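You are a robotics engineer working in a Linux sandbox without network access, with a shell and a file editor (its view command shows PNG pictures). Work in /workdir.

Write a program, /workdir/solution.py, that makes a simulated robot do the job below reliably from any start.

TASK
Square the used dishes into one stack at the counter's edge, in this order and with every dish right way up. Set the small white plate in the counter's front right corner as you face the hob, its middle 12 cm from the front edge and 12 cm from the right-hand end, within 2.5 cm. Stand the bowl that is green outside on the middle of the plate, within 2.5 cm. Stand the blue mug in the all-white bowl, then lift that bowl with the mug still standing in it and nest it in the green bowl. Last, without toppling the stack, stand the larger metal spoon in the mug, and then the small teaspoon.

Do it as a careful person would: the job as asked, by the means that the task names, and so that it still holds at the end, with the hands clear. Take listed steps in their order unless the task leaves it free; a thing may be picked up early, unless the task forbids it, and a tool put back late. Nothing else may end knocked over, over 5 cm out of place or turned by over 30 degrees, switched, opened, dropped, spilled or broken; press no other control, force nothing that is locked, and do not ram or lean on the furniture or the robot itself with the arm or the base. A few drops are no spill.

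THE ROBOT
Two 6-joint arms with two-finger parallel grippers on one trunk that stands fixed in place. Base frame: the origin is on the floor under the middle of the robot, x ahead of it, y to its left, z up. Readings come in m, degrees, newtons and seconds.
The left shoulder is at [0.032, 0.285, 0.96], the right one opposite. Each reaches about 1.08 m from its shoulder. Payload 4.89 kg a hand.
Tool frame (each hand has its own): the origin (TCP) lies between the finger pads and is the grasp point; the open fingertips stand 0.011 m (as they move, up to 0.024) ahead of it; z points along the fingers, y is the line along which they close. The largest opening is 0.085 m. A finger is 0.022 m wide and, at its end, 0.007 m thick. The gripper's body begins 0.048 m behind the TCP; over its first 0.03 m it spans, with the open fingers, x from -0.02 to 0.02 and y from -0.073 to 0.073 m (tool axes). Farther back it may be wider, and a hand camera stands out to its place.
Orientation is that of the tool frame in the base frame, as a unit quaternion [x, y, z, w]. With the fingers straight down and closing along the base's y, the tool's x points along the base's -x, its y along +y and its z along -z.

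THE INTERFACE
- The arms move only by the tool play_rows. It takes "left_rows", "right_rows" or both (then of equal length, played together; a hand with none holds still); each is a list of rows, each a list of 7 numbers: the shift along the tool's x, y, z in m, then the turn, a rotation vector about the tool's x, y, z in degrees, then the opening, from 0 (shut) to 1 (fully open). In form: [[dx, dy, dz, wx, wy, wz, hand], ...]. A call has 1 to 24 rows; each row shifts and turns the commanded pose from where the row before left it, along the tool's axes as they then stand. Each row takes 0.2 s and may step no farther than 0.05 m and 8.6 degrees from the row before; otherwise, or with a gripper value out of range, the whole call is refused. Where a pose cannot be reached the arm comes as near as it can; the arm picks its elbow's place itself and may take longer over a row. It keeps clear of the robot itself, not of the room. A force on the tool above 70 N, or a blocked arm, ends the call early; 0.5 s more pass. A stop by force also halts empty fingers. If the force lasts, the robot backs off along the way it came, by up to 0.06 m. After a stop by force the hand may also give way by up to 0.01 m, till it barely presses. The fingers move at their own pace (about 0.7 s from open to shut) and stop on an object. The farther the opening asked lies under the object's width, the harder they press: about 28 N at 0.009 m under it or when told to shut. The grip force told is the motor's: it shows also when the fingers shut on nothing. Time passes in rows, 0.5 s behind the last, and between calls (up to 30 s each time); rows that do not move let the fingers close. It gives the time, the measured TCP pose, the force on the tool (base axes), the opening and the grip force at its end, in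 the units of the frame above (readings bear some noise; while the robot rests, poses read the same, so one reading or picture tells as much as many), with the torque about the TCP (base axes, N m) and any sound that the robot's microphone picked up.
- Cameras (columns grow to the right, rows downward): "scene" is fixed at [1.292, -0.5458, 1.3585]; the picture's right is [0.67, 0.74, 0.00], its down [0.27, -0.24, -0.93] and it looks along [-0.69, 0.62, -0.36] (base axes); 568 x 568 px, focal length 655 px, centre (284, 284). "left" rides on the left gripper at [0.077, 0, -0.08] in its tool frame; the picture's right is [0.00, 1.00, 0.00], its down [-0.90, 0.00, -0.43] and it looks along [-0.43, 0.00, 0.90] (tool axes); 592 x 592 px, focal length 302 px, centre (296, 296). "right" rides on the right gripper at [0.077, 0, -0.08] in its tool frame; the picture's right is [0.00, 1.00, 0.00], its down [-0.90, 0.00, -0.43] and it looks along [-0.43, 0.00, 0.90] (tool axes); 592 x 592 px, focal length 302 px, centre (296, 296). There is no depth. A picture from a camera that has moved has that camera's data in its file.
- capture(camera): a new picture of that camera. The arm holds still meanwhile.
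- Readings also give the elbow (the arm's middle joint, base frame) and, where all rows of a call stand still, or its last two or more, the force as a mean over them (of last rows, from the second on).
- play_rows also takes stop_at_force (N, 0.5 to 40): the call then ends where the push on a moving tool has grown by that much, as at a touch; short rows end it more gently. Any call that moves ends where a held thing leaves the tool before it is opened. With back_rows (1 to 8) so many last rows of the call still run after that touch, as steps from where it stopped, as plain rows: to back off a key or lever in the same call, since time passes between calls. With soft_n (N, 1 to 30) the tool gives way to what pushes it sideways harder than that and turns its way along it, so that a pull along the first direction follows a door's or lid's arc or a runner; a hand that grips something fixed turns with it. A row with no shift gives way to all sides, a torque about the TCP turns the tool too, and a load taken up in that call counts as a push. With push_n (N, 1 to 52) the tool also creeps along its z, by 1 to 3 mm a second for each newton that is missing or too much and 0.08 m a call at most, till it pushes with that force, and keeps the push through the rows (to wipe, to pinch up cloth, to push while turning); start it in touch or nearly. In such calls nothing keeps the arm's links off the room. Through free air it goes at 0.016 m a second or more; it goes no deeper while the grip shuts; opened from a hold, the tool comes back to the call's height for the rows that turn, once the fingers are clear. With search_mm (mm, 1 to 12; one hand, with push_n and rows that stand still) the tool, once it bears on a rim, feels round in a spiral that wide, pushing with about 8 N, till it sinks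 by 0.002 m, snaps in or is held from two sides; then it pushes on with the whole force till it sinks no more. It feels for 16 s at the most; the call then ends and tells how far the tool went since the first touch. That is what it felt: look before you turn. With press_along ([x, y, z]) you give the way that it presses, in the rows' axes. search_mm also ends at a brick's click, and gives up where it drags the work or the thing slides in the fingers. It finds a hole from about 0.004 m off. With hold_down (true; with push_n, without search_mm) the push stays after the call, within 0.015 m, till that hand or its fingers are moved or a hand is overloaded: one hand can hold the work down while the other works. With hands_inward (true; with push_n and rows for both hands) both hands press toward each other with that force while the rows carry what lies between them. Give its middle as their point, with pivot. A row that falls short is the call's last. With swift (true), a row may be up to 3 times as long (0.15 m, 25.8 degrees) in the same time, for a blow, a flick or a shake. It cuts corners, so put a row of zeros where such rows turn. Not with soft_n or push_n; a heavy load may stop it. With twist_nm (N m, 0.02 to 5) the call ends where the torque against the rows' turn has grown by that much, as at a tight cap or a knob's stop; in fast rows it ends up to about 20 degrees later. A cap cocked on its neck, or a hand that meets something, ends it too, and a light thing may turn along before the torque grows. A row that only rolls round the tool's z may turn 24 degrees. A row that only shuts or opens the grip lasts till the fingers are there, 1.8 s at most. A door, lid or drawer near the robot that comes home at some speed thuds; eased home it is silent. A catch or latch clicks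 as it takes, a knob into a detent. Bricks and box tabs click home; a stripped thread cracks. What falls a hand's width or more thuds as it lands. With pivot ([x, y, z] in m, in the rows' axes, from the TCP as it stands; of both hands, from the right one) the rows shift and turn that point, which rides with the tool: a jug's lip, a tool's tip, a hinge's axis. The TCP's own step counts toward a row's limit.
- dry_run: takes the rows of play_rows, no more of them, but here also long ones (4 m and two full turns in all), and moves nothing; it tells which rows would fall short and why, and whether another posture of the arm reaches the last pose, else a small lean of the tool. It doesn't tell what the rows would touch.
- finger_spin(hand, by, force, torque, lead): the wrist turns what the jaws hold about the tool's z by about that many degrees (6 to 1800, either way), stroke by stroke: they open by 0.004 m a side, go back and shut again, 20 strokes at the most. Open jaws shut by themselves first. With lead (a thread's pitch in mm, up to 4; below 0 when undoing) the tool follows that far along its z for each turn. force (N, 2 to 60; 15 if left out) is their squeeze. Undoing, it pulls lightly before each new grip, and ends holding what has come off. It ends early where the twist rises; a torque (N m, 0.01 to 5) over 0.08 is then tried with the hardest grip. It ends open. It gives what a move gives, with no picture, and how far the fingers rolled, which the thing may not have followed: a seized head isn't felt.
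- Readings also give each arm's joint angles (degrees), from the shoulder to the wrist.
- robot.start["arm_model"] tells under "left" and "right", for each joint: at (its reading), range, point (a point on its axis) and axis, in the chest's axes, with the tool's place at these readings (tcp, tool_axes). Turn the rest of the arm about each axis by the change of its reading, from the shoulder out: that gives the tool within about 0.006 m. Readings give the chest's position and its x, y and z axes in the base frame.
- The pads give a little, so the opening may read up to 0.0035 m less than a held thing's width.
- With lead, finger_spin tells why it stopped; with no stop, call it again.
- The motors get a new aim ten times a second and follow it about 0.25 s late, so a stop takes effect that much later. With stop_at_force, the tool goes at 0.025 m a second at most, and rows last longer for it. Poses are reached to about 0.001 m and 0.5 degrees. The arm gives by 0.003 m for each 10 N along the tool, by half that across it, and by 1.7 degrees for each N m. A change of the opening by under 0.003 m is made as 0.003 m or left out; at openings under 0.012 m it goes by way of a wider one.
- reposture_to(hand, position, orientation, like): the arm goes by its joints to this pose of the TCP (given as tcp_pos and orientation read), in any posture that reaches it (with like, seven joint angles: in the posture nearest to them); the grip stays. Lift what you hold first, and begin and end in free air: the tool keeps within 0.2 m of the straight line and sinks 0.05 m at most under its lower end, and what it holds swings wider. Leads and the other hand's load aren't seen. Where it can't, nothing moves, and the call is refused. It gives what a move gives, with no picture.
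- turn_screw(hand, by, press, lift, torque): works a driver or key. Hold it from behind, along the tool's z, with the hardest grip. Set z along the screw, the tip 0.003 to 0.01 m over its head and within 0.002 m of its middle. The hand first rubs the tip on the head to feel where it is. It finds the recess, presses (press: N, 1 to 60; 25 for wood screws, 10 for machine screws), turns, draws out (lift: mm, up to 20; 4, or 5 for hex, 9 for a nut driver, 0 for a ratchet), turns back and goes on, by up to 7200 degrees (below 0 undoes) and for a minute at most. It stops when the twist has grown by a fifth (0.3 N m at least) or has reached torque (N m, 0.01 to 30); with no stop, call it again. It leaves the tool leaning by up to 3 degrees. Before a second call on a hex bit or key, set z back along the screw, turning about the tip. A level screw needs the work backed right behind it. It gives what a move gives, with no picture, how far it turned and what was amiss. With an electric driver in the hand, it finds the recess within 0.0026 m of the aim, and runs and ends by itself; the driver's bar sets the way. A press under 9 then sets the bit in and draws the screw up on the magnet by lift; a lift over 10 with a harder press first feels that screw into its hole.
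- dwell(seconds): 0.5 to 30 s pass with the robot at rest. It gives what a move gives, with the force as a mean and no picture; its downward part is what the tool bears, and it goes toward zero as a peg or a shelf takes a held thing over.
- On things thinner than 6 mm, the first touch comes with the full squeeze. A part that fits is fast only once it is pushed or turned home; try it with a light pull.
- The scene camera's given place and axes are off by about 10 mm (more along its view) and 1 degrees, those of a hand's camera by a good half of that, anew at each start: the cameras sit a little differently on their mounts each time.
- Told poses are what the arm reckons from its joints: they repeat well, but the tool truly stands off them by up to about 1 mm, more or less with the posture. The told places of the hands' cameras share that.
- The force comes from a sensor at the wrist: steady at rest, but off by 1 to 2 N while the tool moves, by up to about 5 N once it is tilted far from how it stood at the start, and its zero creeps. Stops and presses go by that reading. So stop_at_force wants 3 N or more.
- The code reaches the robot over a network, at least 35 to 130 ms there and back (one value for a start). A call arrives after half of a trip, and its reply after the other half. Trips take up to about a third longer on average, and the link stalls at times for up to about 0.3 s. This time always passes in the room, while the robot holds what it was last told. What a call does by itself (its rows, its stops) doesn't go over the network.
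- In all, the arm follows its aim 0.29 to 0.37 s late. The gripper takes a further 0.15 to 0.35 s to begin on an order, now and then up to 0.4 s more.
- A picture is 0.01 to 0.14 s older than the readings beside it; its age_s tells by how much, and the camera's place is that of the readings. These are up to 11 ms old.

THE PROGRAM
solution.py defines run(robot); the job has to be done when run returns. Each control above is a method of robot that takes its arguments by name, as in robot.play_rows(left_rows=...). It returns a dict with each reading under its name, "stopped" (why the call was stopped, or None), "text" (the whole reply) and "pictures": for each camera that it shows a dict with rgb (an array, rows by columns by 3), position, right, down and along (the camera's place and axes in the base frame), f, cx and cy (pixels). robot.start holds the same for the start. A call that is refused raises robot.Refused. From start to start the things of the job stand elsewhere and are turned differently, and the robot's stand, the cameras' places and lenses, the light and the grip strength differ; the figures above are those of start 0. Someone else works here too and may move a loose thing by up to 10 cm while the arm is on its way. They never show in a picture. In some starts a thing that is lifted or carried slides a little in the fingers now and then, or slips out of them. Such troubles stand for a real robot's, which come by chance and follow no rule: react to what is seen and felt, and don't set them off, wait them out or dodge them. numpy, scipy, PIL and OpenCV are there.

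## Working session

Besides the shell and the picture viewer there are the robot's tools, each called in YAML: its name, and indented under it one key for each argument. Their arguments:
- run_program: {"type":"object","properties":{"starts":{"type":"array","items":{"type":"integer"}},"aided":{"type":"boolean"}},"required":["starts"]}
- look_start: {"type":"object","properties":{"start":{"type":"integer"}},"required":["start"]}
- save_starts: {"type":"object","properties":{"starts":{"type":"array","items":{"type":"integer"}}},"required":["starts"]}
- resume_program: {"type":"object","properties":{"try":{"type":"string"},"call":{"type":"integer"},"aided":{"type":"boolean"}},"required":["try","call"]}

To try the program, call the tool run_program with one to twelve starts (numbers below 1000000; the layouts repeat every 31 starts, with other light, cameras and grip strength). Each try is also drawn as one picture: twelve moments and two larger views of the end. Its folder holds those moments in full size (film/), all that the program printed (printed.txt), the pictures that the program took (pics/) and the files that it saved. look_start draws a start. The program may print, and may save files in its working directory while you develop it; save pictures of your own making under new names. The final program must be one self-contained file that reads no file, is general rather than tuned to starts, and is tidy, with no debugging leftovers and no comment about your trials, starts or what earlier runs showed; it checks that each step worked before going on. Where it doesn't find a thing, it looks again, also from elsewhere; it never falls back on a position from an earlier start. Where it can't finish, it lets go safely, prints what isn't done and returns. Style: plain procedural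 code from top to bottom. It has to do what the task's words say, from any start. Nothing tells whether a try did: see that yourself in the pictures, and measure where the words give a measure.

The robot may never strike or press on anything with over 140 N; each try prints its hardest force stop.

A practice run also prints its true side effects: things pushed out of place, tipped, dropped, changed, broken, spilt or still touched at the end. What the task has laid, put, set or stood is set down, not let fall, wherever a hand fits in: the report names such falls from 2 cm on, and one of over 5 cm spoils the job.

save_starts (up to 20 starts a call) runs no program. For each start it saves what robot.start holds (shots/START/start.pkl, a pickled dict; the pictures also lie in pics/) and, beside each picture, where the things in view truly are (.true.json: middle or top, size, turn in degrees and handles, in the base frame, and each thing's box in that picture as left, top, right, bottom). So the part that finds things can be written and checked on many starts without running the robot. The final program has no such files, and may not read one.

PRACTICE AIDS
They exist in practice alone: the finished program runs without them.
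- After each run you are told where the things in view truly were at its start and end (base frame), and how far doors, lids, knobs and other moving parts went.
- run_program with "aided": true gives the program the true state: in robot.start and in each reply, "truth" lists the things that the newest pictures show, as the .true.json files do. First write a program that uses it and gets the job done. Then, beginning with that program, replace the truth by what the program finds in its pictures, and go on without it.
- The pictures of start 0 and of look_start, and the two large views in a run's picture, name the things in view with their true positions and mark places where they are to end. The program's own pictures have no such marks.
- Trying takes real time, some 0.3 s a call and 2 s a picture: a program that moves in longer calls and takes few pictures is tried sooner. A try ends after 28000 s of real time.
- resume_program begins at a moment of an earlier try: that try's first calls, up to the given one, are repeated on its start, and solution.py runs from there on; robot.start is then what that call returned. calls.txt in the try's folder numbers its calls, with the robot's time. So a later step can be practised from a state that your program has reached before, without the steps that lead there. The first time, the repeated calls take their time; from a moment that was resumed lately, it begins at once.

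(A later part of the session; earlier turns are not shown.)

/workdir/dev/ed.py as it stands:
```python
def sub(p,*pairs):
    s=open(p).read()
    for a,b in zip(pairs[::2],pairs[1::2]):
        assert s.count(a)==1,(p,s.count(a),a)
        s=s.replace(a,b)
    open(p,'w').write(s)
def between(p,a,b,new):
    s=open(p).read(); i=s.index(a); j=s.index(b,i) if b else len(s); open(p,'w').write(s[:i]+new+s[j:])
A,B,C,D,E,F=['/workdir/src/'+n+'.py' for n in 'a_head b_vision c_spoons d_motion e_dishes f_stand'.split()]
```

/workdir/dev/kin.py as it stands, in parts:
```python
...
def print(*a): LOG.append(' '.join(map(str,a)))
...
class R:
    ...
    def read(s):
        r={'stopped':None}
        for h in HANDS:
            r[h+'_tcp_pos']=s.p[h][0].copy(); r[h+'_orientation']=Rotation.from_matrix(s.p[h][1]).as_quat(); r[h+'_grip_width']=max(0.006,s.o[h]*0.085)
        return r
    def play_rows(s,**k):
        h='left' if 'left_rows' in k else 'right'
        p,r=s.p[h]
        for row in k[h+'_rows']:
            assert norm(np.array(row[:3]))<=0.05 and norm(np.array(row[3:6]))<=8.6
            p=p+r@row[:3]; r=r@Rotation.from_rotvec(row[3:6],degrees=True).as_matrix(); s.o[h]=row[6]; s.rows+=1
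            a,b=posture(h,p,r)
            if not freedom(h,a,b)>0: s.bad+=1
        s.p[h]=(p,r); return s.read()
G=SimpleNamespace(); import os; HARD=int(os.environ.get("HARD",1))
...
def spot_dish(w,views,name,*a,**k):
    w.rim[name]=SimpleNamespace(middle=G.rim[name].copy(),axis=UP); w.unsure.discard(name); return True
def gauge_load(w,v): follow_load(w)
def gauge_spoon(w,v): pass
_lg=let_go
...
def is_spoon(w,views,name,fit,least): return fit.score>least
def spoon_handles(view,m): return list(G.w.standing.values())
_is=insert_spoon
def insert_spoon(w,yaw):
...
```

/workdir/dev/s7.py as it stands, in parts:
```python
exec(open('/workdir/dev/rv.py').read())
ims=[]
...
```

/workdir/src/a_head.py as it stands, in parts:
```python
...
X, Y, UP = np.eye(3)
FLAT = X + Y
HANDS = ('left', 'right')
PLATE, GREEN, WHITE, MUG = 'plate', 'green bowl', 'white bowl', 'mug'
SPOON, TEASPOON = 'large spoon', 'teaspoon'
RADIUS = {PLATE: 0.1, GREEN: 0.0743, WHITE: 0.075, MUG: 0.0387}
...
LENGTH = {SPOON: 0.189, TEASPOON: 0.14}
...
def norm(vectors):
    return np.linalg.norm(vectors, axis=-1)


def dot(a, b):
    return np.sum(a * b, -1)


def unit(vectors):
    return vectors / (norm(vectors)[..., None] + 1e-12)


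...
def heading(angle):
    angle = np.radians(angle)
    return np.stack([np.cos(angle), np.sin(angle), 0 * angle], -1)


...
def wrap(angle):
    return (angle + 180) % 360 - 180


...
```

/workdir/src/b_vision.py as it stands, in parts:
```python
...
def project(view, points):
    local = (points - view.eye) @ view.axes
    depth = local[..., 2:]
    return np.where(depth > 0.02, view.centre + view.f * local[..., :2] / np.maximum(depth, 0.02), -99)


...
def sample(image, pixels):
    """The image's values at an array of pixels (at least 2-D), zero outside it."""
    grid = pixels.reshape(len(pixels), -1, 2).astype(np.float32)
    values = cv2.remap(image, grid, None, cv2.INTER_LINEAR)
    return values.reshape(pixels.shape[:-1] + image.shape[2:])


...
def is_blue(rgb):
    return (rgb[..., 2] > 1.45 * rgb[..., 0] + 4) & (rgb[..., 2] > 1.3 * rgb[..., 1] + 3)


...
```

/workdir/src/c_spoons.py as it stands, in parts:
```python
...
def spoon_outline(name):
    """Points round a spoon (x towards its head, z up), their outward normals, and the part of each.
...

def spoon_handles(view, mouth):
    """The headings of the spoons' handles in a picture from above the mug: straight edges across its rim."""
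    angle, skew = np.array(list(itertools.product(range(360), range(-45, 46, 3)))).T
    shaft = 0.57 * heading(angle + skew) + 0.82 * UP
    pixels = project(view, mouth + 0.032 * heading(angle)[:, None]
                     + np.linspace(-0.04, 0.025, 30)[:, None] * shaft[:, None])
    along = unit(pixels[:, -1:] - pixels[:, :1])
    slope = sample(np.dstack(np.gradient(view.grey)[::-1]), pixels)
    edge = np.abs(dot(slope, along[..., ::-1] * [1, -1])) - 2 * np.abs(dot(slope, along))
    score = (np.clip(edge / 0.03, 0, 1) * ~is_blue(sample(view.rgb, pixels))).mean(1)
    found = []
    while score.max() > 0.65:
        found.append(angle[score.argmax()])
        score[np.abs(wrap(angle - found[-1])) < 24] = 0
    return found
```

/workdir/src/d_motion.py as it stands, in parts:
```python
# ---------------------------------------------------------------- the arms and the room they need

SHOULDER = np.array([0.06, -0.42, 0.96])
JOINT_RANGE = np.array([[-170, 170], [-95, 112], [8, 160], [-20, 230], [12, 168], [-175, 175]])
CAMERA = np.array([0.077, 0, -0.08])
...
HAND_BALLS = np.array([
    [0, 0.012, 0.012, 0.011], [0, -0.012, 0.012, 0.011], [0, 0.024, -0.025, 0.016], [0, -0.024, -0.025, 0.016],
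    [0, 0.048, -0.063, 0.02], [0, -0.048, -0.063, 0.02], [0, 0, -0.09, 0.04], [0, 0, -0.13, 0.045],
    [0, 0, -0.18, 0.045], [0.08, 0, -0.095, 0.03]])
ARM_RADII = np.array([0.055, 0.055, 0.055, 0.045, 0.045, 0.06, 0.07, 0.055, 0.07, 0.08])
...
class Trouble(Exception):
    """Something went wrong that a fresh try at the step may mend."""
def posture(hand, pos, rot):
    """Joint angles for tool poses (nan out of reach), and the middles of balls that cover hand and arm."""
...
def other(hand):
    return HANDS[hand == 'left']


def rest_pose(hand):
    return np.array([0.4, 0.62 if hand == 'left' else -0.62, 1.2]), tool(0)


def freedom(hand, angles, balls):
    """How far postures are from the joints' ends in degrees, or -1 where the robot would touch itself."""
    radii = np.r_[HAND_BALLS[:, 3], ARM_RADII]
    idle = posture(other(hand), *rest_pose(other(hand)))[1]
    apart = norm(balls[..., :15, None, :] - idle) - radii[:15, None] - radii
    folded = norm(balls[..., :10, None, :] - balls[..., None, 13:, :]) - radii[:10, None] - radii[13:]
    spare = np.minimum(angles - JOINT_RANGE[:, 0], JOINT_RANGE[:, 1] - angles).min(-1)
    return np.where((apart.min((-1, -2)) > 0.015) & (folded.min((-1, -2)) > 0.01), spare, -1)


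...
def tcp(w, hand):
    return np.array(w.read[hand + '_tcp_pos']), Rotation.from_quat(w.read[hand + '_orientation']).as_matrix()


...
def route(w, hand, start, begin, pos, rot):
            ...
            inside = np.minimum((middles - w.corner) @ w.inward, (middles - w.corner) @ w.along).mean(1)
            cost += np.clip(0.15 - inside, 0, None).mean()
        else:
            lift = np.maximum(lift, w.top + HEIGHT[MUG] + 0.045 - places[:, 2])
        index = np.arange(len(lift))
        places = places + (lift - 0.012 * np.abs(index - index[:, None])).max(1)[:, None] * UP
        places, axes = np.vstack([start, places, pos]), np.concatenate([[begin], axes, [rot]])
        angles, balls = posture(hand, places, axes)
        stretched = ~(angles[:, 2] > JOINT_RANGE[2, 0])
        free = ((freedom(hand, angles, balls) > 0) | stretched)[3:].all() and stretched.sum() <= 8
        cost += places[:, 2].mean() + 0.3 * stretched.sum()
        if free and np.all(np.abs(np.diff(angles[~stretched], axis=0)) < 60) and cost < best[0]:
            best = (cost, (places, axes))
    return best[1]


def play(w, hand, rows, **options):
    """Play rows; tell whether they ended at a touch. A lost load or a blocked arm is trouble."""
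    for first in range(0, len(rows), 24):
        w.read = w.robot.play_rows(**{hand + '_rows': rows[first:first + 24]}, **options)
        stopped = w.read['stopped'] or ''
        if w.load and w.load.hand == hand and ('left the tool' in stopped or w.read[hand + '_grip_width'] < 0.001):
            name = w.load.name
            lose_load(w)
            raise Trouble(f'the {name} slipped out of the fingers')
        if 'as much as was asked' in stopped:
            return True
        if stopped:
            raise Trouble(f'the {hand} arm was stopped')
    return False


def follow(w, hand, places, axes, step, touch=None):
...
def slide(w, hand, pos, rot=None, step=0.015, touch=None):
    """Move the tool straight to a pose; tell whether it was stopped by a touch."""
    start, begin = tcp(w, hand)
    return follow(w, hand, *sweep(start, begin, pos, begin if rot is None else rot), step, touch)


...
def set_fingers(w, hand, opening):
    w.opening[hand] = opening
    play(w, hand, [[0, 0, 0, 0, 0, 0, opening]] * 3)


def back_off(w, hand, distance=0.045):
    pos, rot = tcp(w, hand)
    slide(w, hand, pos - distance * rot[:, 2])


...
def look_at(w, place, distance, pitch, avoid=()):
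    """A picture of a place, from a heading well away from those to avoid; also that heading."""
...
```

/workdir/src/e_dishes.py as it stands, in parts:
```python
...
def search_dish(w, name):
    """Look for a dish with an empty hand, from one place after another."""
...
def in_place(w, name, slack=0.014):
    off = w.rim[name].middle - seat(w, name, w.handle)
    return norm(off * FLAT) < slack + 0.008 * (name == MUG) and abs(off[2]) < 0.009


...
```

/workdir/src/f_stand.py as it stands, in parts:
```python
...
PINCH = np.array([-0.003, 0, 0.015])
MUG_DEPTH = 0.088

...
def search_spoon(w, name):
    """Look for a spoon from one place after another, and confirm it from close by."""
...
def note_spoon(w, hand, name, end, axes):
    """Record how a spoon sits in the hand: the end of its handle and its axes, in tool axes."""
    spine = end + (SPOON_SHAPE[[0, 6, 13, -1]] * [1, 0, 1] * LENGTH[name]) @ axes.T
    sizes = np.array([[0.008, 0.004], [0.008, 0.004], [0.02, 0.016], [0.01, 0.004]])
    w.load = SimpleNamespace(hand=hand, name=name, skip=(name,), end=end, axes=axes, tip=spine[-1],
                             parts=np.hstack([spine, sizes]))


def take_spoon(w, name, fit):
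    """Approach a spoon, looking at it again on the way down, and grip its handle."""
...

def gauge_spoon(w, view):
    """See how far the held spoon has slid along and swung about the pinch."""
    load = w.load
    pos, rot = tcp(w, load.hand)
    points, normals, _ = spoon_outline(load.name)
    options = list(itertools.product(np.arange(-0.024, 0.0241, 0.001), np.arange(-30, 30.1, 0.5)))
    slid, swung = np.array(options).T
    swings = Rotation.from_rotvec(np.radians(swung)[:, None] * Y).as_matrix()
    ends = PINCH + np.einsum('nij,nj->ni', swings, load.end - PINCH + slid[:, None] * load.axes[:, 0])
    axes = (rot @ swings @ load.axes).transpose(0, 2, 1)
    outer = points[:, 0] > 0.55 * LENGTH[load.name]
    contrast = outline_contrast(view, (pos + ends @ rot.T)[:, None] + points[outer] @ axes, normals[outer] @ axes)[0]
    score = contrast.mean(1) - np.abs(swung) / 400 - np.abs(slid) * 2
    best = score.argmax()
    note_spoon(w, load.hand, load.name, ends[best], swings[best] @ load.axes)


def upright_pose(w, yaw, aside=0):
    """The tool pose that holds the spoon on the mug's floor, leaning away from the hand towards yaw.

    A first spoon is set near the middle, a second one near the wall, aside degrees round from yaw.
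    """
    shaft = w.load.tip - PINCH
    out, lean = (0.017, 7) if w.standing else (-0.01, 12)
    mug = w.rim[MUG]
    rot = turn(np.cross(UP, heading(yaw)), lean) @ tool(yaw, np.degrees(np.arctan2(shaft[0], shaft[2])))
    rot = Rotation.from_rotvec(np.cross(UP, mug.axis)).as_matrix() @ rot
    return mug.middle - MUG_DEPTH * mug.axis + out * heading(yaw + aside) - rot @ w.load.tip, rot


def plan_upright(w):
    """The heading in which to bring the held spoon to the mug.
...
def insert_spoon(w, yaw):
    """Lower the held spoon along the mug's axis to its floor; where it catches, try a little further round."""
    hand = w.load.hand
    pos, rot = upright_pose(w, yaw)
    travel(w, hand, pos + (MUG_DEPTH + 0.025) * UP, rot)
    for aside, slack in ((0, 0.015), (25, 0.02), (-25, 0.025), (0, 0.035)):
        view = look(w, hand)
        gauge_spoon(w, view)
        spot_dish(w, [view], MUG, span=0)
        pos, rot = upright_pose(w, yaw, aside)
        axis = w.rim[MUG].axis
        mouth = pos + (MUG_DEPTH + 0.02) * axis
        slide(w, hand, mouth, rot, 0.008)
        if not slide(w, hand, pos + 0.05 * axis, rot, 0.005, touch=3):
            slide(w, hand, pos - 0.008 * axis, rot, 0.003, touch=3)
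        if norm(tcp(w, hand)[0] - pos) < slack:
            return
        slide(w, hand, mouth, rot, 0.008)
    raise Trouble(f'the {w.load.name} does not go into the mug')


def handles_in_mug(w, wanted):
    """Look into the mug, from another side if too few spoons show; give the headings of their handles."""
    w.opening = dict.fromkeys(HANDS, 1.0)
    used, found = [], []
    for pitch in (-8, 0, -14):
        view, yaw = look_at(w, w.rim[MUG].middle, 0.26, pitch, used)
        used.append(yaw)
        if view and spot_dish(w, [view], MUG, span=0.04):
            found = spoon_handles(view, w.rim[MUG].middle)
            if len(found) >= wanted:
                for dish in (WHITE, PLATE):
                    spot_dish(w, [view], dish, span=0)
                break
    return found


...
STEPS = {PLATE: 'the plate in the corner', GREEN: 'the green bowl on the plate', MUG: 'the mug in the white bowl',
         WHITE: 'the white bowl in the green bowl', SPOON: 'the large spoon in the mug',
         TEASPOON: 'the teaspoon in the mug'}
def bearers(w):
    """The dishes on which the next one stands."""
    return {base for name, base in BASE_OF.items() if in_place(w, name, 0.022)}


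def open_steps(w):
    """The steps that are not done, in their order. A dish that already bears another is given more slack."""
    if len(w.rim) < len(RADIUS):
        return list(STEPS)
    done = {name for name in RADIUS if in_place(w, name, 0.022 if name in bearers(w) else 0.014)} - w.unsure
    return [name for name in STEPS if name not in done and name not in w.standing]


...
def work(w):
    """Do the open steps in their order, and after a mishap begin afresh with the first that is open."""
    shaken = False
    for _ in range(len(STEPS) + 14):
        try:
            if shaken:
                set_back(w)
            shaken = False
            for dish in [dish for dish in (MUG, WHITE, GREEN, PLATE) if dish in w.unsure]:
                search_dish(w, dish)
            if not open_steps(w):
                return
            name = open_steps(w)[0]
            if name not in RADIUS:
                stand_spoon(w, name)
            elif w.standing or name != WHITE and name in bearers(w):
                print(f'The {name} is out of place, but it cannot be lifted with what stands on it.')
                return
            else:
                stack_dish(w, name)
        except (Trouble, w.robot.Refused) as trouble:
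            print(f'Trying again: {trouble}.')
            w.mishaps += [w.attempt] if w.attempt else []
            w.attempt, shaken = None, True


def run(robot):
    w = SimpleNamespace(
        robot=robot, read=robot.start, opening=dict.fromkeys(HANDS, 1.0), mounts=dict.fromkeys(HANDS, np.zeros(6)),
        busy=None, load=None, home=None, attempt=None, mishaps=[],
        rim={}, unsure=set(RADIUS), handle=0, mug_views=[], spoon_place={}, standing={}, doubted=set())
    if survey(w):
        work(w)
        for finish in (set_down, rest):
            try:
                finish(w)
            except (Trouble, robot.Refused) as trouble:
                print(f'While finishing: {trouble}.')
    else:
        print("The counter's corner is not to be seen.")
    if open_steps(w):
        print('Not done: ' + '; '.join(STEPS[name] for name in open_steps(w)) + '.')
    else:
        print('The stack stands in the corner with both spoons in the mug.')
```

run_program:
  starts: [9]
  aided: true

```text
start 9: the program ran to its end; ended at 91 s after 567 calls; force stops 0; side effects: none; picture: runs/022_start9/film.png
truly, at the start (base frame, m): side plate middle [0.44, -0.02, 0.92], turned 92.0 degrees; counter front strip top [0.485, 0.75, 0.91], turned -90.0 degrees; scrap bowl middle [0.65, 0.19, 0.944], turned -90.0 degrees; mug middle [0.876, -0.26, 0.957], turned -76.0 degrees; cereal bowl middle [0.473, 0.194, 0.944], turned 14.0 degrees; spoon middle [0.432, 0.645, 0.919], turned 44.0 degrees; teaspoon middle [0.403, 0.43, 0.917], turned -20.0 degrees
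truly, at the end (base frame, m): side plate middle [0.44, -0.02, 0.92], turned 92.0 degrees; counter front strip top [0.485, 0.75, 0.91], turned -90.0 degrees; scrap bowl middle [0.65, 0.19, 0.944], turned -90.0 degrees; mug middle [0.876, -0.26, 0.957], turned -76.0 degrees; cereal bowl middle [0.473, 0.194, 0.944], turned 14.0 degrees; spoon middle [0.432, 0.645, 0.919], turned 44.0 degrees; teaspoon middle [0.403, 0.43, 0.917], turned -20.0 degrees; oven mode dial middle [0.343, 0.92, 0.816], turned to 0.0 degrees (shut 0.0, open 270.0); warming knob middle [0.66, 0.75, 0.93], turned to 0.0 degrees (shut 0.0, open 240.0); back left knob middle [0.66, 0.94, 0.93], turned to 0.0 degrees (shut 0.0, open 240.0); oven temperature dial middle [0.343, 0.58, 0.816], turned to 0.0 degrees (shut 0.0, open 260.0)
truly, parts that move: back right knob turns from 0 (shut) to 240 (open) degrees: 0 at the start, 0 to 0 on the way, 0 at the end; oven temperature dial turns from 0 (shut) to 260 (open) degrees: 0 at the start, 0 to 0 on the way, 0 at the end; warming knob turns from 0 (shut) to 240 (open) degrees: 0 at the start, 0 to 0 on the way, 0 at the end; front right knob turns from 0 (shut) to 240 (open) degrees: 0 at the start, 0 to 0 on the way, 0 at the end; oven mode dial turns from 0 (shut) to 270 (open) degrees: 0 at the start, 0 to 0 on the way, 0 at the end; back left knob turns from 0 (shut) to 240 (open) degrees: 0 at the start, 0 to 0 on the way, 0 at the end
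{'stopped': None, 'text': 'every row is in reach', 'every row is in reach': '', 'truth': [{'name': 'side plate', 'centre': [0.44, -0.02, 0.92], 'size': [0.2, 0.197, 0.02], 'yaw': 92.0, 'tilt': 0, 'foot_top_z': [0.91, 0.93]}, {'name': 'counter front strip', 'top': [0.485, 0.75, 0.91], 'size': [2.1, 0.256], 'yaw': -90.0}, {'name': 'scrap bowl', 'centre': [0.65, 0.19, 0.944], 'size': [0.15, 0.148, 0.068], 'yaw': -90.0, 'tilt': 0, 'foot_top_z': [0.91, 0.978]}, {'name': 'mug', 'centre': [0.876, -0.26, 0.957], 'size': [0.116, 0.078, 0.095], 'yaw': -76.0, 'tilt': 0, 'foot_top_z': [0.91, 1.005], 'handles': [[0.889, -0.312, 0.965]]}, {'name': 'cereal bowl', 'centre': [0.473, 0.194, 0.944], 'size': [0.15, 0.148, 0.068], 'yaw': 14.0, 'tilt': 0, 'foot_top_z': [0.91, 0.978]}, {'name': 'spoon', 'centre': [0.432, 0.645, 0.919], 'size': [0.189, 0.039, 0.018], 'yaw': 44.0, 'tilt': 0, 'foot_top_z': [0.91, 0.928], 'handles': [[0.413, 0.627, 0.918]]}, {'name': 'teaspoon', 'centre': [0.403, 0.43, 0.917], 'size': [0.14, 0.029, 0.014], 'yaw': -20.0, 'tilt': 1, 'foot_top_z': [0.91, 0.924], 'handles': [[0.385, 0.436, 0.917]]}, {'name': 'back right knob', 'centre': [0.66, 0.56, 0.93], 'handles': [[0.66, 0.56, 0.939]], 'moves': 'turns', 'axis': [0.0, 0.0, 1.0], 'pivot': [0.66, 0.56, 0.919], 'now': 0.0, 'shut_open': [0.0, 240.0]}, {'name': 'oven temperature dial', 'centre': [0.343, 0.58, 0.816], 'handles': [[0.34, 0.58, 0.816]], 'moves': 'turns', 'axis': [1.0, 0.0, 0.0], 'pivot': [0.354, 0.58, 0.816], 'now': 0.0, 'shut_open': [0.0, 260.0]}, {'name': 'warming knob', 'centre': [0.66, 0.75, 0.93], 'handles': [[0.66, 0.75, 0.939]], 'moves': 'turns', 'axis': [0.0, 0.0, 1.0], 'pivot': [0.66, 0.75, 0.919], 'now': 0.0, 'shut_open': [0.0, 240.0]}, {'name': 'front right knob', 'centre': [0.66, 0.45, 0.93], 'handles':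 [[0.66, 0.45, 0.939]], 'moves': 'turns', 'axis': [0.0, 0.0, 1.0], 'pivot': [0.66, 0.45, 0.919], 'now': 0.0, 'shut_open': [0.0, 240.0]}], 'pictures': {}}
```

```bash
cd /workdir && cat > /tmp/t5.py <<'EOF'
exec(open('/workdir/dev/rv.py').read())
import re,collections
D=pickle.load(open('runs/022_start9/dry.pkl','rb'))
print(collections.Counter(re.sub(r'-?[\d.]+','#',d[4])[:150] for d in D).most_common(8))
radii=np.r_[HAND_BALLS[:,3],ARM_RADII]
for ry in (0.62,0.8):
  for kind in ('other arm','itself|own','trunk|body|pole|stand'):
    ok=[];bad=[]
    for hand,RP,P,A,t in D:
        if abs(RP['left'][0][1]-ry)>0.01: continue
        an,b=posture(hand,P,A); idle=posture(other(hand),*RP[other(hand)])[1]
        ap=(norm(b[...,:15,None,:]-idle)-radii[:15,None]-radii); fo=(norm(b[...,:10,None,:]-b[...,None,13:,:])-radii[:10,None]-radii[13:])
        c=ap if kind=='other arm' else fo
        m=re.search(r'row (\d+)',t) if 'every row' not in t else None
        k=int(m.group(1)) if m else len(P)
        ok.append(c[:k].min())
        if m and re.search(kind,t): bad.append((c[k].min(),np.unravel_index(c[k].argmin(),c[k].shape),hand,P[k],an[k]))
    print(ry,kind,'passed lowest',np.sort(ok)[:12]*1000,'n bad',len(bad))
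    for x in sorted(bad,key=lambda x:-x[0])[:7]: print('    %.0f'%(x[0]*1000),[int(i) for i in x[1]],x[2],x[3]*1000,x[4])
EOF
python3 /tmp/t5.py
```

```text
[('every row is in reach', 425), ('left hand would fall short: row # (row #: the arm would meet the other arm; short by # m and # degrees; no clear posture reaches the last pose from he', 22), ('left hand would fall short: row #, #, #, # (row #: the arm would meet the other arm; short by # m and # degrees; no clear posture reaches the last pos', 15), ('left hand would fall short: row #, # (row #: the arm would meet the other arm; short by # m and # degrees; no clear posture reaches the last pose from', 15), ('left hand would fall short: row #, #, # (row #: the arm would meet the other arm; short by # m and # degrees; no clear posture reaches the last pose f', 14), ('right hand would fall short: row # (row #: the arm would meet the other arm; short by # m and # degrees; no clear posture reaches the last pose from h', 12), ('left hand would fall short: row #, #, #, #, #, # (row #: the arm would meet the other arm; short by # m and # degrees; no clear posture reaches the la', 11), ('right hand would fall short: row #, #, # (row #: the arm would meet the other arm; short by # m and # degrees; no clear posture reaches the last pose ', 9)]
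0.62 other arm passed lowest [-16.1 -11.9  -9.3  -3.9  -3.1  -3.    1.1   2.3   2.8   3.4   4.1   4.5] n bad 52
    57 [10, 16] left [ 375.8 -141.  1088.7] [ 61.   17.9  86.7 114.8 124.9  72.4]
    57 [10, 16] left [ 332.3  -66.6 1072.3] [ 63.   15.5  88.8  93.6 130.   16.4]
    56 [10, 16] left [ 324.4 -123.5 1063.9] [ 61.8  13.3  93.1 114.8 117.  -17.9]
    55 [10, 16] left [ 382.3 -193.6 1084.3] [ 61.9  20.7  87.3 130.2 122.3  52.7]
    52 [3, 18] left [ 305.6 -309.5 1000.6] [ 57.   29.1  82.5 131.7  76.4 -32.6]
    50 [10, 16] left [ 412.5 -156.8 1121.9] [ 62.6  20.6  88.1 131.1 138.5  61.2]
    44 [10, 16] left [ 436.5 -146.4 1204.3] [ 60.6  19.8  75.6 113.6 139.3  66.6]
0.62 itself|own passed lowest [ 71.9  87.9 100.5 100.9 103.  112.4 114.8 115.4 117.9 118.9 123.1 125.4] n bad 0
0.62 trunk|body|pole|stand passed lowest [ 71.9  87.9 100.5 100.9 103.  112.4 114.8 115.4 117.9 118.9 123.1 125.4] n bad 1
    159 [8, 0] right [ 510.7  308.9 1205. ] [ 62.9  46.8  40.9 118.1 147.1  54.9]
0.8 other arm passed lowest [-12.  -10.3 -10.2  -8.2  -6.2  -4.9  -3.9  -1.6  -0.3   3.2   4.7   5.2] n bad 81
    54 [7, 16] left [ 292.8 -283.6 1247.2] [ 63.5  12.9  85.4 149.9  96.6 -84.8]
    48 [5, 18] left [ 350.2 -345.7 1005.3] [ 59.2  34.   91.4 175.1  87.8  -1.8]
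    47 [11, 17] right [ 397.2  425.3 1090.3] [ 60.9  41.9  58.  140.3  94.1   4.8]
    46 [10, 16] left [ 436.  -287.6 1113.3] [ 59.1  34.3  58.8 112.8 112.8 137.2]
    45 [10, 16] right [ 352.6  132.1 1098. ] [ 64.7  22.3  77.2  92.2 132.2 100.8]
    38 [10, 16] left [ 436.3 -347.3 1131.8] [ 59.8  36.   59.4 129.6 107.5  23.9]
    38 [10, 16] left [ 309.6 -122.6 1146.2] [ 59.5  38.5  36.7  40.4 107.6 156.4]
0.8 itself|own passed lowest [ 82.7  95.7  99.8 105.2 106.  108.3 108.9 110.  111.4 112.8 113.1 115.6] n bad 0
0.8 trunk|body|pole|stand passed lowest [ 82.7  95.7  99.8 105.2 106.  108.3 108.9 110.  111.4 112.8 113.1 115.6] n bad 1
    158 [8, 0] left [ 565.7 -254.9  998.4] [ 58.1  53.   54.3 120.6 148.4  74.5]
```

View /workdir/runs/022_start9/film.png

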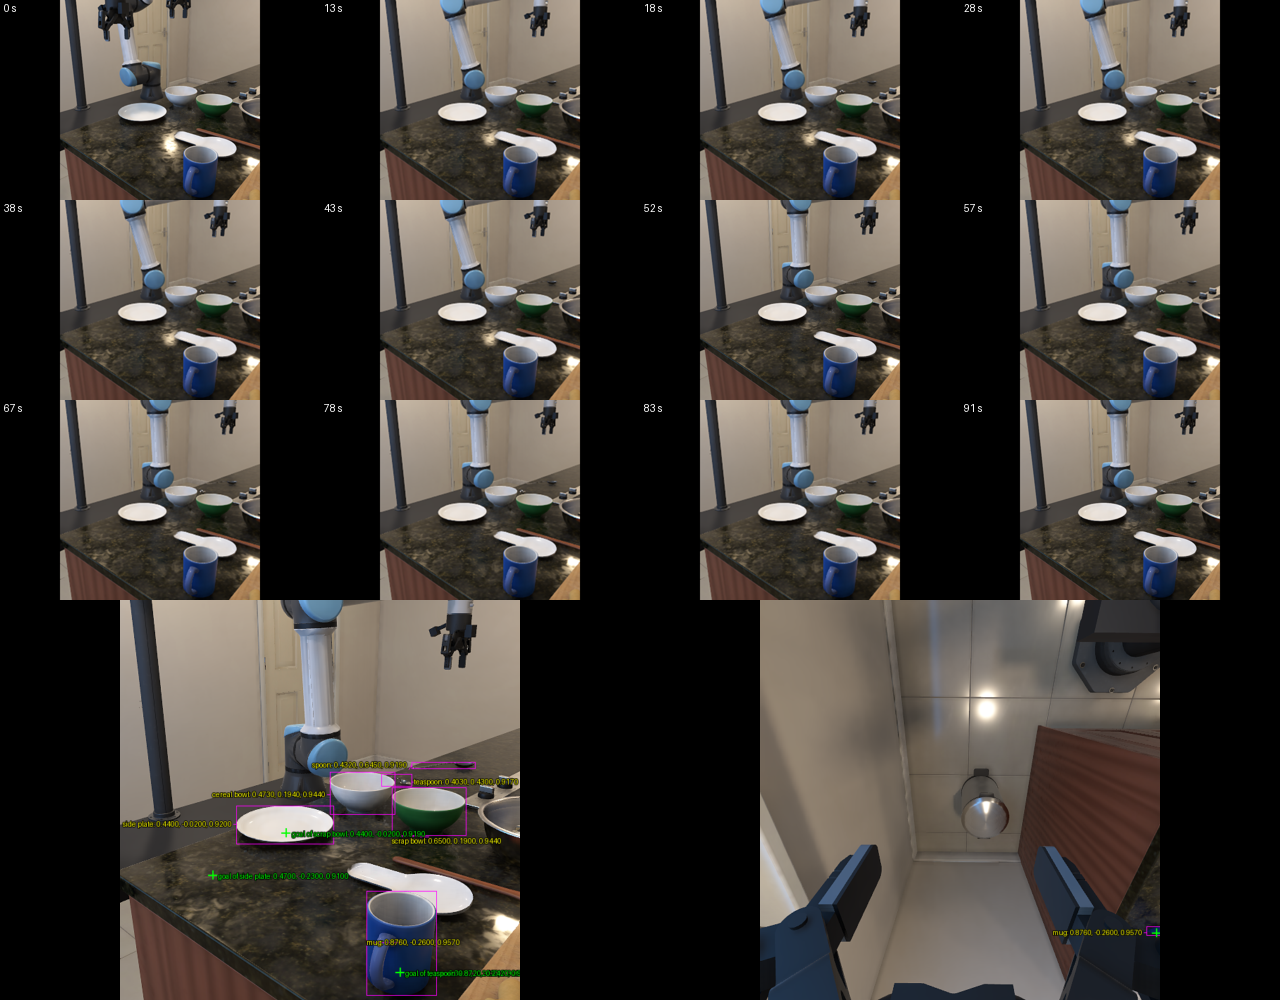

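```bash
cd /workdir && cat > /tmp/t5.py <<'EOF'
exec(open('/workdir/dev/rv.py').read())
import re,collections
D=pickle.load(open('runs/022_start9/dry.pkl','rb'))
print(collections.Counter(re.search(r'\(row \d+: ([^;]*);',d[4]).group(1) for d in D if '(row' in d[4]))
for d in D:
    if '(row' in d[4] and 'other arm' not in d[4]: print(d[4][:300], posture(d[0],d[2],d[3])[0][int(re.search(r'row (\d+)',d[4]).group(1))])
radii=np.r_[HAND_BALLS[:,3],ARM_RADII]
ok=[];bad=[]
for hand,RP,P,A,t in D:
    an,b=posture(hand,P,A); idle=posture(other(hand),*RP[other(hand)])[1]
    s=np.linspace(0,1,9)[:,None]; up=idle[18]*(1-s)+idle[16]*s
    c=norm(b[...,:15,None,:]-np.vstack([up,idle[19:]]))-radii[:15,None]
    m=re.search(r'row (\d+)',t) if 'every row' not in t else None
    k=int(m.group(1)) if m else len(P)
    ok.append(c[:k].min())
    if m and 'other arm' in t: bad.append((c[k].min(),np.unravel_index(c[k].argmin(),c[k].shape),hand,P[k],an[k]))
print('passed lowest',np.sort(ok)[:40]*1000,'n bad',len(bad))
for x in sorted(bad,key=lambda x:-x[0])[:14]: print('    %.0f'%(x[0]*1000),[int(i) for i in x[1]],x[2],x[3]*1000,x[4])
print(np.array(sorted(x[0] for x in bad))[::8]*1000)
EOF
python3 /tmp/t5.py
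```

```text
Counter({'the arm would meet the other arm': 133, "the arm would meet the robot's body": 2})
right hand would fall short: row 24 (row 24: the arm would meet the robot's body; short by 0.012 m and 1.0 degrees; no clear posture reaches the last pose from here; it does with the tool turned by [7.0, 10.0, 9.0] degrees about the base axes) [ 62.9  46.8  40.9 118.1 147.1  54.9]
left hand would fall short: row 22, 23, 24 (row 22: the arm would meet the robot's body; short by 0.029 m and 2.0 degrees; no clear posture reaches the last pose from here; it does with the tool turned by [-6.0, -3.0, -13.0] degrees about the base axes) [ 58.1  53.   54.3 120.6 148.4  74.5]
passed lowest [38.7 38.9 42.4 43.  43.1 43.5 44.7 44.8 45.  45.2 45.7 45.7 46.8 48.5 49.9 50.1 50.4 51.1 51.4 51.9 52.  52.3 52.4 53.3 55.1 55.2 55.5 56.3 56.5 56.6 56.7 57.3 58.4 58.5 59.1 59.5 59.7 59.7 60.2
 60.6] n bad 133
    113 [10, 7] left [ 436.5 -146.4 1204.3] [ 60.6  19.8  75.6 113.6 139.3  66.6]
    108 [6, 7] left [ 292.8 -283.6 1247.2] [ 63.5  12.9  85.4 149.9  96.6 -84.8]
    105 [10, 7] left [ 436.  -287.6 1113.3] [ 59.1  34.3  58.8 112.8 112.8 137.2]
    103 [10, 6] left [ 324.4 -123.5 1063.9] [ 61.8  13.3  93.1 114.8 117.  -17.9]
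    103 [10, 7] right [ 425.4  170.8 1164.8] [ 61.   19.7  82.8 129.2 133.8 -36. ]
    102 [10, 6] left [ 375.8 -141.  1088.7] [ 61.   17.9  86.7 114.8 124.9  72.4]
    101 [10, 7] left [ 302.8  -47.4 1184.8] [ 61.4  25.9  53.9  43.  120.6 145.9]
    100 [10, 7] left [ 309.6 -122.6 1146.2] [ 59.5  38.5  36.7  40.4 107.6 156.4]
    97 [10, 7] left [ 436.3 -347.3 1131.8] [ 59.8  36.   59.4 129.6 107.5  23.9]
    96 [10, 7] left [ 322.9 -149.  1088.6] [ 61.9  14.8  86.9 110.7 113.8  68.6]
    96 [5, 2] left [ 305.6 -309.5 1000.6] [ 57.   29.1  82.5 131.7  76.4 -32.6]
    95 [10, 7] left [ 320.  -184.2 1102.9] [ 61.8  18.3  78.9 105.8 108.7 -25.2]
    94 [10, 8] left [ 459.5 -222.6 1216.1] [ 60.   35.6  42.9  86.6 130.9 -12.1]
    93 [10, 8] right [ 398.1  175.3 1221.9] [ 62.8  21.2  66.4 100.9 132.4 -19.4]
[ 14.7  23.5  30.2  37.2  41.7  46.4  51.2  55.8  60.3  65.6  71.3  76.9  80.5  86.   89.4  94.1 102.7]
```

```bash
cd /workdir && cat >> /tmp/t5.py <<'EOF'
ok=[];bad=[]
for hand,RP,P,A,t in D:
    an,b=posture(hand,P,A); c=norm(b[...,:2])-radii
    m=re.search(r'row (\d+)',t) if 'every row' not in t else None
    k=int(m.group(1)) if m else len(P)
    i=np.unravel_index(c[:k].argmin(),c[:k].shape); ok.append((round(c[:k].min()*1000),int(i[1]),(b[i]*1000).round().tolist()))
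    if m and 'body' in t: print('bad',c[k].min(),c[k].argmin(),b[k,c[k].argmin()]*1000,b[k,[12,13,14,15,16]]*1000)
print(sorted(ok)[:14])
EOF
python3 /tmp/t5.py | tail -12
```

```text
[ 14.7  23.5  30.2  37.2  41.7  46.4  51.2  55.8  60.3  65.6  71.3  76.9  80.5  86.   89.4  94.1 102.7]
bad 0.044854329732126066 16 [  80.   -82.4 1251.2] [[ 379.5  204.3 1267.5]
 [ 320.    88.  1262.1]
 [ 260.5  -28.2 1256.6]
 [ 201.  -144.4 1251.2]
 [  80.   -82.4 1251.2]]
bad 0.06786702935545094 16 [ 124.2   59.8 1215.5] [[ 437.5 -185.8 1098.7]
 [ 371.6  -80.  1137.7]
 [ 305.6   25.9 1176.6]
 [ 239.6  131.8 1215.5]
 [ 124.2   59.8 1215.5]]
[(-14, 16, [-2.0, -56.0, 1211.0]), (-3, 16, [-12.0, 66.0, 1221.0]), (11, 11, [62.0, 23.0, 1067.0]), (17, 16, [74.0, 45.0, 1202.0]), (18, 16, [76.0, -44.0, 1200.0]), (29, 16, [65.0, 75.0, 1242.0]), (30, 16, [70.0, 70.0, 1237.0]), (31, 16, [64.0, 78.0, 1246.0]), (32, 16, [86.0, 54.0, 1214.0]), (35, 16, [-18.0, 103.0, 1265.0]), (35, 16, [78.0, -71.0, 1237.0]), (35, 16, [95.0, -44.0, 1198.0]), (36, 11, [88.0, -20.0, 1103.0]), (36, 16, [64.0, 84.0, 1254.0])]
```

```bash
cd /workdir && cat >> /tmp/t5.py <<'EOF'
print('====')
ok=[]
for hand,RP,P,A,t in D:
    an,b=posture(hand,P,A); c=norm(b[:,9]-b[:,12])
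    m=re.search(r'row (\d+)',t) if 'every row' not in t else None
    k=int(m.group(1)) if m else len(P)
    i=c[:k].argmin(); ok.append((round(c[i]*1000),an[i,4:].round().tolist()))
    if m and 'body' in t: print('bad',c[k],c[k-1],an[k])
print(sorted(ok)[:10]); print(sorted(ok,key=lambda x:-x[1][0])[:10])
EOF
python3 /tmp/t5.py | sed -n '/====/,$p'
```

```text
====
bad 0.15242425233990853 0.15658299273378373 [ 62.9  46.8  40.9 118.1 147.1  54.9]
bad 0.17013337427454595 0.17163513937613278 [ 58.1  53.   54.3 120.6 148.4  74.5]
[(52, [149.0, -33.0]), (68, [140.0, -39.0]), (75, [144.0, -14.0]), (81, [139.0, -19.0]), (84, [133.0, -34.0]), (86, [131.0, -47.0]), (87, [133.0, -27.0]), (88, [140.0, -9.0]), (92, [128.0, -43.0]), (94, [127.0, -48.0])]
[(52, [149.0, -33.0]), (145, [146.0, 46.0]), (172, [146.0, 72.0]), (157, [145.0, 54.0]), (75, [144.0, -14.0]), (128, [143.0, 28.0]), (68, [140.0, -39.0]), (88, [140.0, -9.0]), (81, [139.0, -19.0]), (144, [137.0, 30.0])]
```

```bash
cd /workdir && cat > /tmp/e6.py <<'EOF'
exec(open('/workdir/dev/ed.py').read())
sub(D,'''        stretched = ~(angles[:, 2] > JOINT_RANGE[2, 0])
        free = ((freedom(hand, angles, balls) > 0) | stretched)[3:].all() and stretched.sum() <= 8
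        cost += places[:, 2].mean() + 0.3 * stretched.sum()
        if free and np.all(np.abs(np.diff(angles[~stretched], axis=0)) < 60) and cost < best[0]:
''','''        spare = freedom(hand, angles, balls)[3:]
        cost += places[:, 2].mean()
        if spare.min() > 0 and np.abs(np.diff(angles, axis=0)).max() < 60 and cost < best[0]:
''',
'[12, 168]','[12, 146]',
"np.array([0.4, 0.62 if hand == 'left' else -0.62, 1.2])","np.array([0.36, 0.8 if hand == 'left' else -0.8, 1.2])",
'(apart.min((-1, -2)) > 0.015)','(apart.min((-1, -2)) > 0.06)',
'''            raise Trouble(f'the {hand} arm was stopped')
''','''            raise Trouble(f'the {hand} arm was stopped')
        if 'out of reach' in w.read['text']:
            break
''',
'''    """Play rows; tell whether they ended at a touch. A lost load or a blocked arm is trouble."""''',
'''    """Play rows as far as they reach; tell whether they ended at a touch. A lost load or a stop is trouble."""''')
between(F,'def gauge_spoon','def upright_pose','''def gauge_spoon(w, view):
    """See how far the held spoon has slid along and swung about the pinch.

    Its head mirrors the room, so its outline is told by an edge with nothing but calm outside it.
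    """
    load = w.load
    pos, rot = tcp(w, load.hand)
    points, normals, _ = spoon_outline(load.name)
    head = points[:, 0] > 0.6 * LENGTH[load.name]
    slid, swung = np.array(list(itertools.product(np.arange(-0.024, 0.0241, 0.001), range(-30, 31)))).T
    swings = Rotation.from_rotvec(np.radians(swung)[:, None] * Y).as_matrix()
    ends = PINCH + np.einsum('nij,nj->ni', swings, load.end - PINCH + slid[:, None] * load.axes[:, 0])
    axes = (rot @ swings @ load.axes).transpose(0, 2, 1)
    outline = (pos + ends @ rot.T)[:, None] + points[head] @ axes
    pixels = project(view, outline)
    outward = unit(project(view, outline + 0.001 * normals[head] @ axes) - pixels)
    image, scores = np.log(view.rgb + 12), []
    for aside in range(-3, 4):
        across = [sample(image, pixels + [aside, 0] + out * outward) for out in (-1.3, 1.3, 3.5, 6, 9)]
        changes = np.abs(np.diff(across, axis=0)).mean(-1)
        scores.append((changes[0] / (changes.sum(0) + 0.03)).mean(1))
    best = (np.max(scores, 0) - np.abs(swung) / 300 - np.abs(slid) * 3).argmax()
    note_spoon(w, load.hand, load.name, ends[best], swings[best] @ load.axes)


''')
sub(F,'''        if not slide(w, hand, pos + 0.05 * axis, rot, 0.005, touch=3):
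            slide(w, hand, pos - 0.008 * axis, rot, 0.003, touch=3)
        if norm(tcp(w, hand)[0] - pos) < slack:
            return
''','''        touched = (slide(w, hand, pos + 0.05 * axis, rot, 0.005, touch=3)
                   or slide(w, hand, pos - 0.015 * axis, rot, 0.003, touch=3))
        if touched and norm(tcp(w, hand)[0] - pos) < slack:
            return
''','MUG_DEPTH = 0.088','MUG_DEPTH = 0.09','((0, 0.015), (25, 0.02), (-25, 0.025), (0, 0.035))','((0, 0.017), (25, 0.02), (-25, 0.025), (0, 0.035))')
between(F,'def handles_in_mug','# -------------------------------------------------------------','''def check_spoon(w, name):
    """Look into the mug, from another side if too few handles show, and note how the spoon leans there."""
    w.opening = dict.fromkeys(HANDS, 1.0)
    used, found = [], []
    for pitch in (-8, 0, -14):
        view, yaw = look_at(w, w.rim[MUG].middle, 0.26, pitch, used)
        used.append(yaw)
        if view and spot_dish(w, [view], MUG, span=0.04):
            found = max(found, spoon_handles(view, w.rim[MUG].middle), key=len)
            if len(found) >= len(w.standing):
                for dish in (WHITE, PLATE):
                    spot_dish(w, [view], dish, span=0)
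                break
    w.unsure.discard(name)
    if len(found) < len(w.standing):
        del w.standing[name]
        w.maybe_hidden = bool(found)
        raise Trouble(f'the {name} is not seen in the mug')
    w.standing[name] = min(found, key=lambda lean: abs(wrap(lean - w.standing[name])))


def stand_spoon(w, name):
    """Take a spoon and stand it head down in the mug."""
    fit = search_spoon(w, name)
    if fit is None and w.maybe_hidden:
        print(f'The {name} touched the floor of the mug and is not on the counter: the other spoon hides it.')
        w.standing[name] = w.standing[SPOON]
        return
    take_spoon(w, name, fit)
    hand = w.load.hand
    slide(w, hand, tcp(w, hand)[0] + 0.025 * UP, step=0.008)
    yaw = plan_upright(w)
    insert_spoon(w, yaw)
    w.load, w.maybe_hidden = None, False
    w.standing[name], w.spoon_place[name] = yaw, w.rim[MUG].middle * FLAT + w.top * UP
    w.unsure.add(name)
    set_fingers(w, hand, 0.22)
    back_off(w, hand, 0.09)


''')
sub(F,'''    done = {name for name in RADIUS if in_place(w, name, 0.022 if name in bearers(w) else 0.014)} - w.unsure
    return [name for name in STEPS if name not in done and name not in w.standing]
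''','''    done = [name for name in RADIUS if in_place(w, name, 0.022 if name in bearers(w) else 0.014)] + list(w.standing)
    return [name for name in STEPS if name not in done or name in w.unsure]
''',
'''            for dish in [dish for dish in (MUG, WHITE, GREEN, PLATE) if dish in w.unsure]:
                search_dish(w, dish)
''','''            for name in (MUG, WHITE, GREEN, PLATE, SPOON, TEASPOON):
                if name in w.unsure:
                    (search_dish if name in RADIUS else check_spoon)(w, name)
''','standing={}, doubted=set())','standing={}, maybe_hidden=False)','len(STEPS) + 14','len(STEPS) + 15')
between(C,'def spoon_handles',None,'''def spoon_handles(view, mouth):
    """The headings of the spoons' handles in a picture from above the mug: straight edges across its rim."""
    angle, skew, lean = np.array(list(itertools.product(range(360), range(-45, 46, 3), (35, 15)))).T
    shaft = np.tan(np.radians(lean))[:, None] * heading(angle + skew) + UP
    rise = np.linspace(-0.033, np.where(lean > 25, 0.02, 0.045), 30, axis=1)
    pixels = project(view, mouth + 0.032 * heading(angle)[:, None] + rise[..., None] * shaft[:, None])
    along = unit(pixels[:, -1:] - pixels[:, :1])
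    slope = sample(np.dstack(np.gradient(view.grey)[::-1]), pixels)
    edge = np.abs(dot(slope, along[..., ::-1] * [1, -1])) - 2 * np.abs(dot(slope, along))
    score = (np.clip(edge / 0.03, 0, 1) * ~is_blue(sample(view.rgb, pixels))).mean(1)
    found = []
    while score.max() > 0.65:
        found.append(angle[score.argmax()])
        score[np.abs(wrap(angle - found[-1])) < 24] = 0
    return found


''')
EOF
python3 /tmp/e6.py; sed -i "s/r={'stopped':None}/r={'stopped':None,'text':''}/; s/s.p\[h\]=(p,r); return s.read()/s.p[h]=(p,r); x=s.read()\n        if k.get('stop_at_force')==3 and G.w.load and abs(norm(np.array(row[:3]))-0.003)<0.0004: x['stopped']='as much as was asked'\n        return x/" dev/kin.py
python3 dev/s8.py | cut -c1-120; cat dev/s5.py
```

```text
017_start0 104 large swing -1 nominal err [ 1.6 -0.2 -2.1] gauge err [ 1.6 -0.2 -2.1] 
017_start0 130 teasp swing -0 nominal err [-0.4 -0.3 -1.3] gauge err [-1.5 -0.3  1.7] 
018_start1 97 large swing 0 nominal err [ 1.3  0.4 -1.3] gauge err [0.2 0.4 0.4] 
018_start1 119 teasp swing 1 nominal err [-0.1  0.3 -0.7] gauge err [-0.9  0.3 -1.3] 
018_start2 228 large swing 0 nominal err [1.8 0.6 0.4] gauge err [ 2.9  0.6 -1.3] 
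018_start4 116 large swing 0 nominal err [-0.5  0.8 -0.1] gauge err [-0.5  0.8 -0.1] 
018_start4 175 teasp swing 0 nominal err [-1.7  0.  -1.1] gauge err [-3.7  0.   1.3] 
018_start5 106 large swing -0 nominal err [ 1.   0.5 -1.3] gauge err [ 1.   0.5 -1.3] 
018_start5 132 teasp swing 0 nominal err [-1.2 -0.3 -0.2] gauge err [ 0.6 -0.3 -2.7] 
018_start5 165 teasp swing -1 nominal err [ 0.3  0.4 -1.7] gauge err [ 0.3  0.4 -1.7] 
018_start7 98 large swing 0 nominal err [-0.4 -0.8 -1.3] gauge err [ 0.4 -0.8 -0.7] 
018_start7 122 teasp swing 0 nominal err [-1.  -0.3 -0.2] gauge err [ 0.9 -0.3 -2.8] 
020_start11 102 large swing -0 nominal err [ 2.1  1.  -1.4] gauge err [ 2.1  1.  -1.4] 
020_start11 127 teasp swing 0 nominal err [0.5 0.5 1. ] gauge err [-0.3  0.5  0.4] 
020_start2 98 large swing -0 nominal err [ 2.8  0.2 -0.4] gauge err [ 3.1  0.2 -2.7] 
020_start2 140 teasp swing -1 nominal err [-0.   0.7 -1.5] gauge err [-0.   0.7 -1.5] 
020_start5 101 large swing 1 nominal err [-0.2 -0.1  0.4] gauge err [ 0.1 -0.1 -1.9] 
020_start5 127 teasp swing 0 nominal err [-1.2 -0.2 -1. ] gauge err [ 0.4 -0.2  0.2] 
020_start6 101 large swing -0 nominal err [ 0.3  0.4 -1.1] gauge err [ 0.3  0.4 -1.1] 
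020_start6 142 teasp swing -1 nominal err [-1.6 -0.2 -2.5] gauge err [-1.5 -0.2  0.6] 
020_start8 106 large swing -0 nominal err [-0.4  0.6 -1.9] gauge err [-0.4  0.6 -1.9] 
020_start8 168 teasp swing 0 nominal err [-1.2  0.5 -0.2] gauge err [-2.9  0.5  0.4] 
020_start9 120 large swing -4 nominal err [ 8.   0.5 -6.9] gauge err [ 0.   0.5 -2.9] 
020_start9 143 teasp swing -1 nominal err [0.8 0.7 0.1] gauge err [-1.6  0.7 -1.6] 
exec(open('/workdir/dev/rv.py').read())
def handle_scores(view, mouth):
    angle, skew = np.array(list(itertools.product(range(360), range(-45, 46, 3)))).T
    shaft = 0.57 * heading(angle + skew) + 0.82 * UP
    points = mouth + 0.032 * heading(angle)[:, None] + np.linspace(-0.04, 0.025, 30)[:, None] * shaft[:, None]
    pixels = project(view, points)
    along = unit(pixels[:, -1:] - pixels[:, :1])
    slope = sample(np.dstack(np.gradient(view.grey)[::-1]), pixels)
    edge = np.abs(dot(slope, along[..., ::-1] * [1, -1])) - 2 * np.abs(dot(slope, along))
    edge *= ~is_blue(sample(view.rgb, pixels))
    return (np.clip(edge / 0.03, 0, 1)).mean(1).reshape(360, -1).max(1)
if __name__=='__main__':
  run=sys.argv[1]
  for call in map(int,sys.argv[2:]):
    w,v,T=cap(run,call)
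    spot_dish(w,[v],MUG,span=0)
    s=handle_scores(v,w.rim[MUG].middle)
    out=[]
    for _ in range(4):
        k=s.argmax(); out.append((k,round(float(s[k]),2))); s[np.abs(wrap((np.arange(360)-k)))<24]=0
    print(call,out,[(n,(T[n]['yaw']+180)%360) for n in('spoon','teaspoon') if n in T and T[n]['centre'][2]>0.97],'mug',T['mug']['yaw'])
```

```bash
cd /workdir && (HARD=2 python3 dev/kin.py 0 50 > /tmp/k1.txt 2>&1 &) ; HARD=2 python3 dev/kin.py 50 100 > /tmp/k2.txt 2>&1; sleep 10; cat /tmp/k1.txt /tmp/k2.txt | cut -c1-620
```

```text
59 rows 1033 bad 1 3s ['p:r0', 'g:r0', 'm:r0', 'w:r0'] [('right', -4, 120), ('left', -114, 10)] [] 0 
91 rows 2144 bad 0 9s ['p:r0', 'g:r0', 'm:r-15', 'w:r0'] [('left', 35, -120)] ['Not done: the teaspoon in the mug.', 'Trying again: the teaspoon is out of reach.'] 17 ({'plate': array([ 0.504, -0.06 ]), 'green bowl': array([0.629, 0.164]), 'white bowl': array([0.467, 0.255]), 'mug': array([ 0.686, -0.201])}, array([ 0.35, -0.4 ]), {'large spoon': (array([0.637, 0.62 , 0.91 ]), -75.21722415307227), 'teaspoon': (array([0.698, 0.415, 0.91 ]), 133.77635472147642)})
94 rows 2168 bad 0 9s ['p:r0', 'g:r0', 'm:r0', 'w:l0'] [('left', -143, -90)] ['Not done: the teaspoon in the mug.', 'Trying again: the teaspoon is out of reach.'] 17 ({'plate': array([ 0.513, -0.17 ]), 'green bowl': array([0.652, 0.12 ]), 'white bowl': array([0.523, 0.236]), 'mug': array([ 0.855, -0.267])}, array([ 0.35, -0.4 ]), {'large spoon': (array([0.466, 0.455, 0.91 ]), 27.656399846059344), 'teaspoon': (array([0.7 , 0.46, 0.91]), 165.27086503384783)})
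96 rows 1436 bad 0 7s ['p:r0', 'g:l0', 'm:r0', 'w:r0'] [] ['Not done: the large spoon in the mug; the teaspoon in the mug.', 'Trying again: the right arm has no way to go.'] 17 ({'plate': array([ 0.52 , -0.128]), 'green bowl': array([0.765, 0.262]), 'white bowl': array([0.574, 0.171]), 'mug': array([ 0.916, -0.337])}, array([ 0.45, -0.4 ]), {'large spoon': (array([ 0.732, -0.012,  0.91 ]), 177.98967158245648), 'teaspoon': (array([0.711, 0.53 , 0.91 ]), -94.0129390221027)})
```

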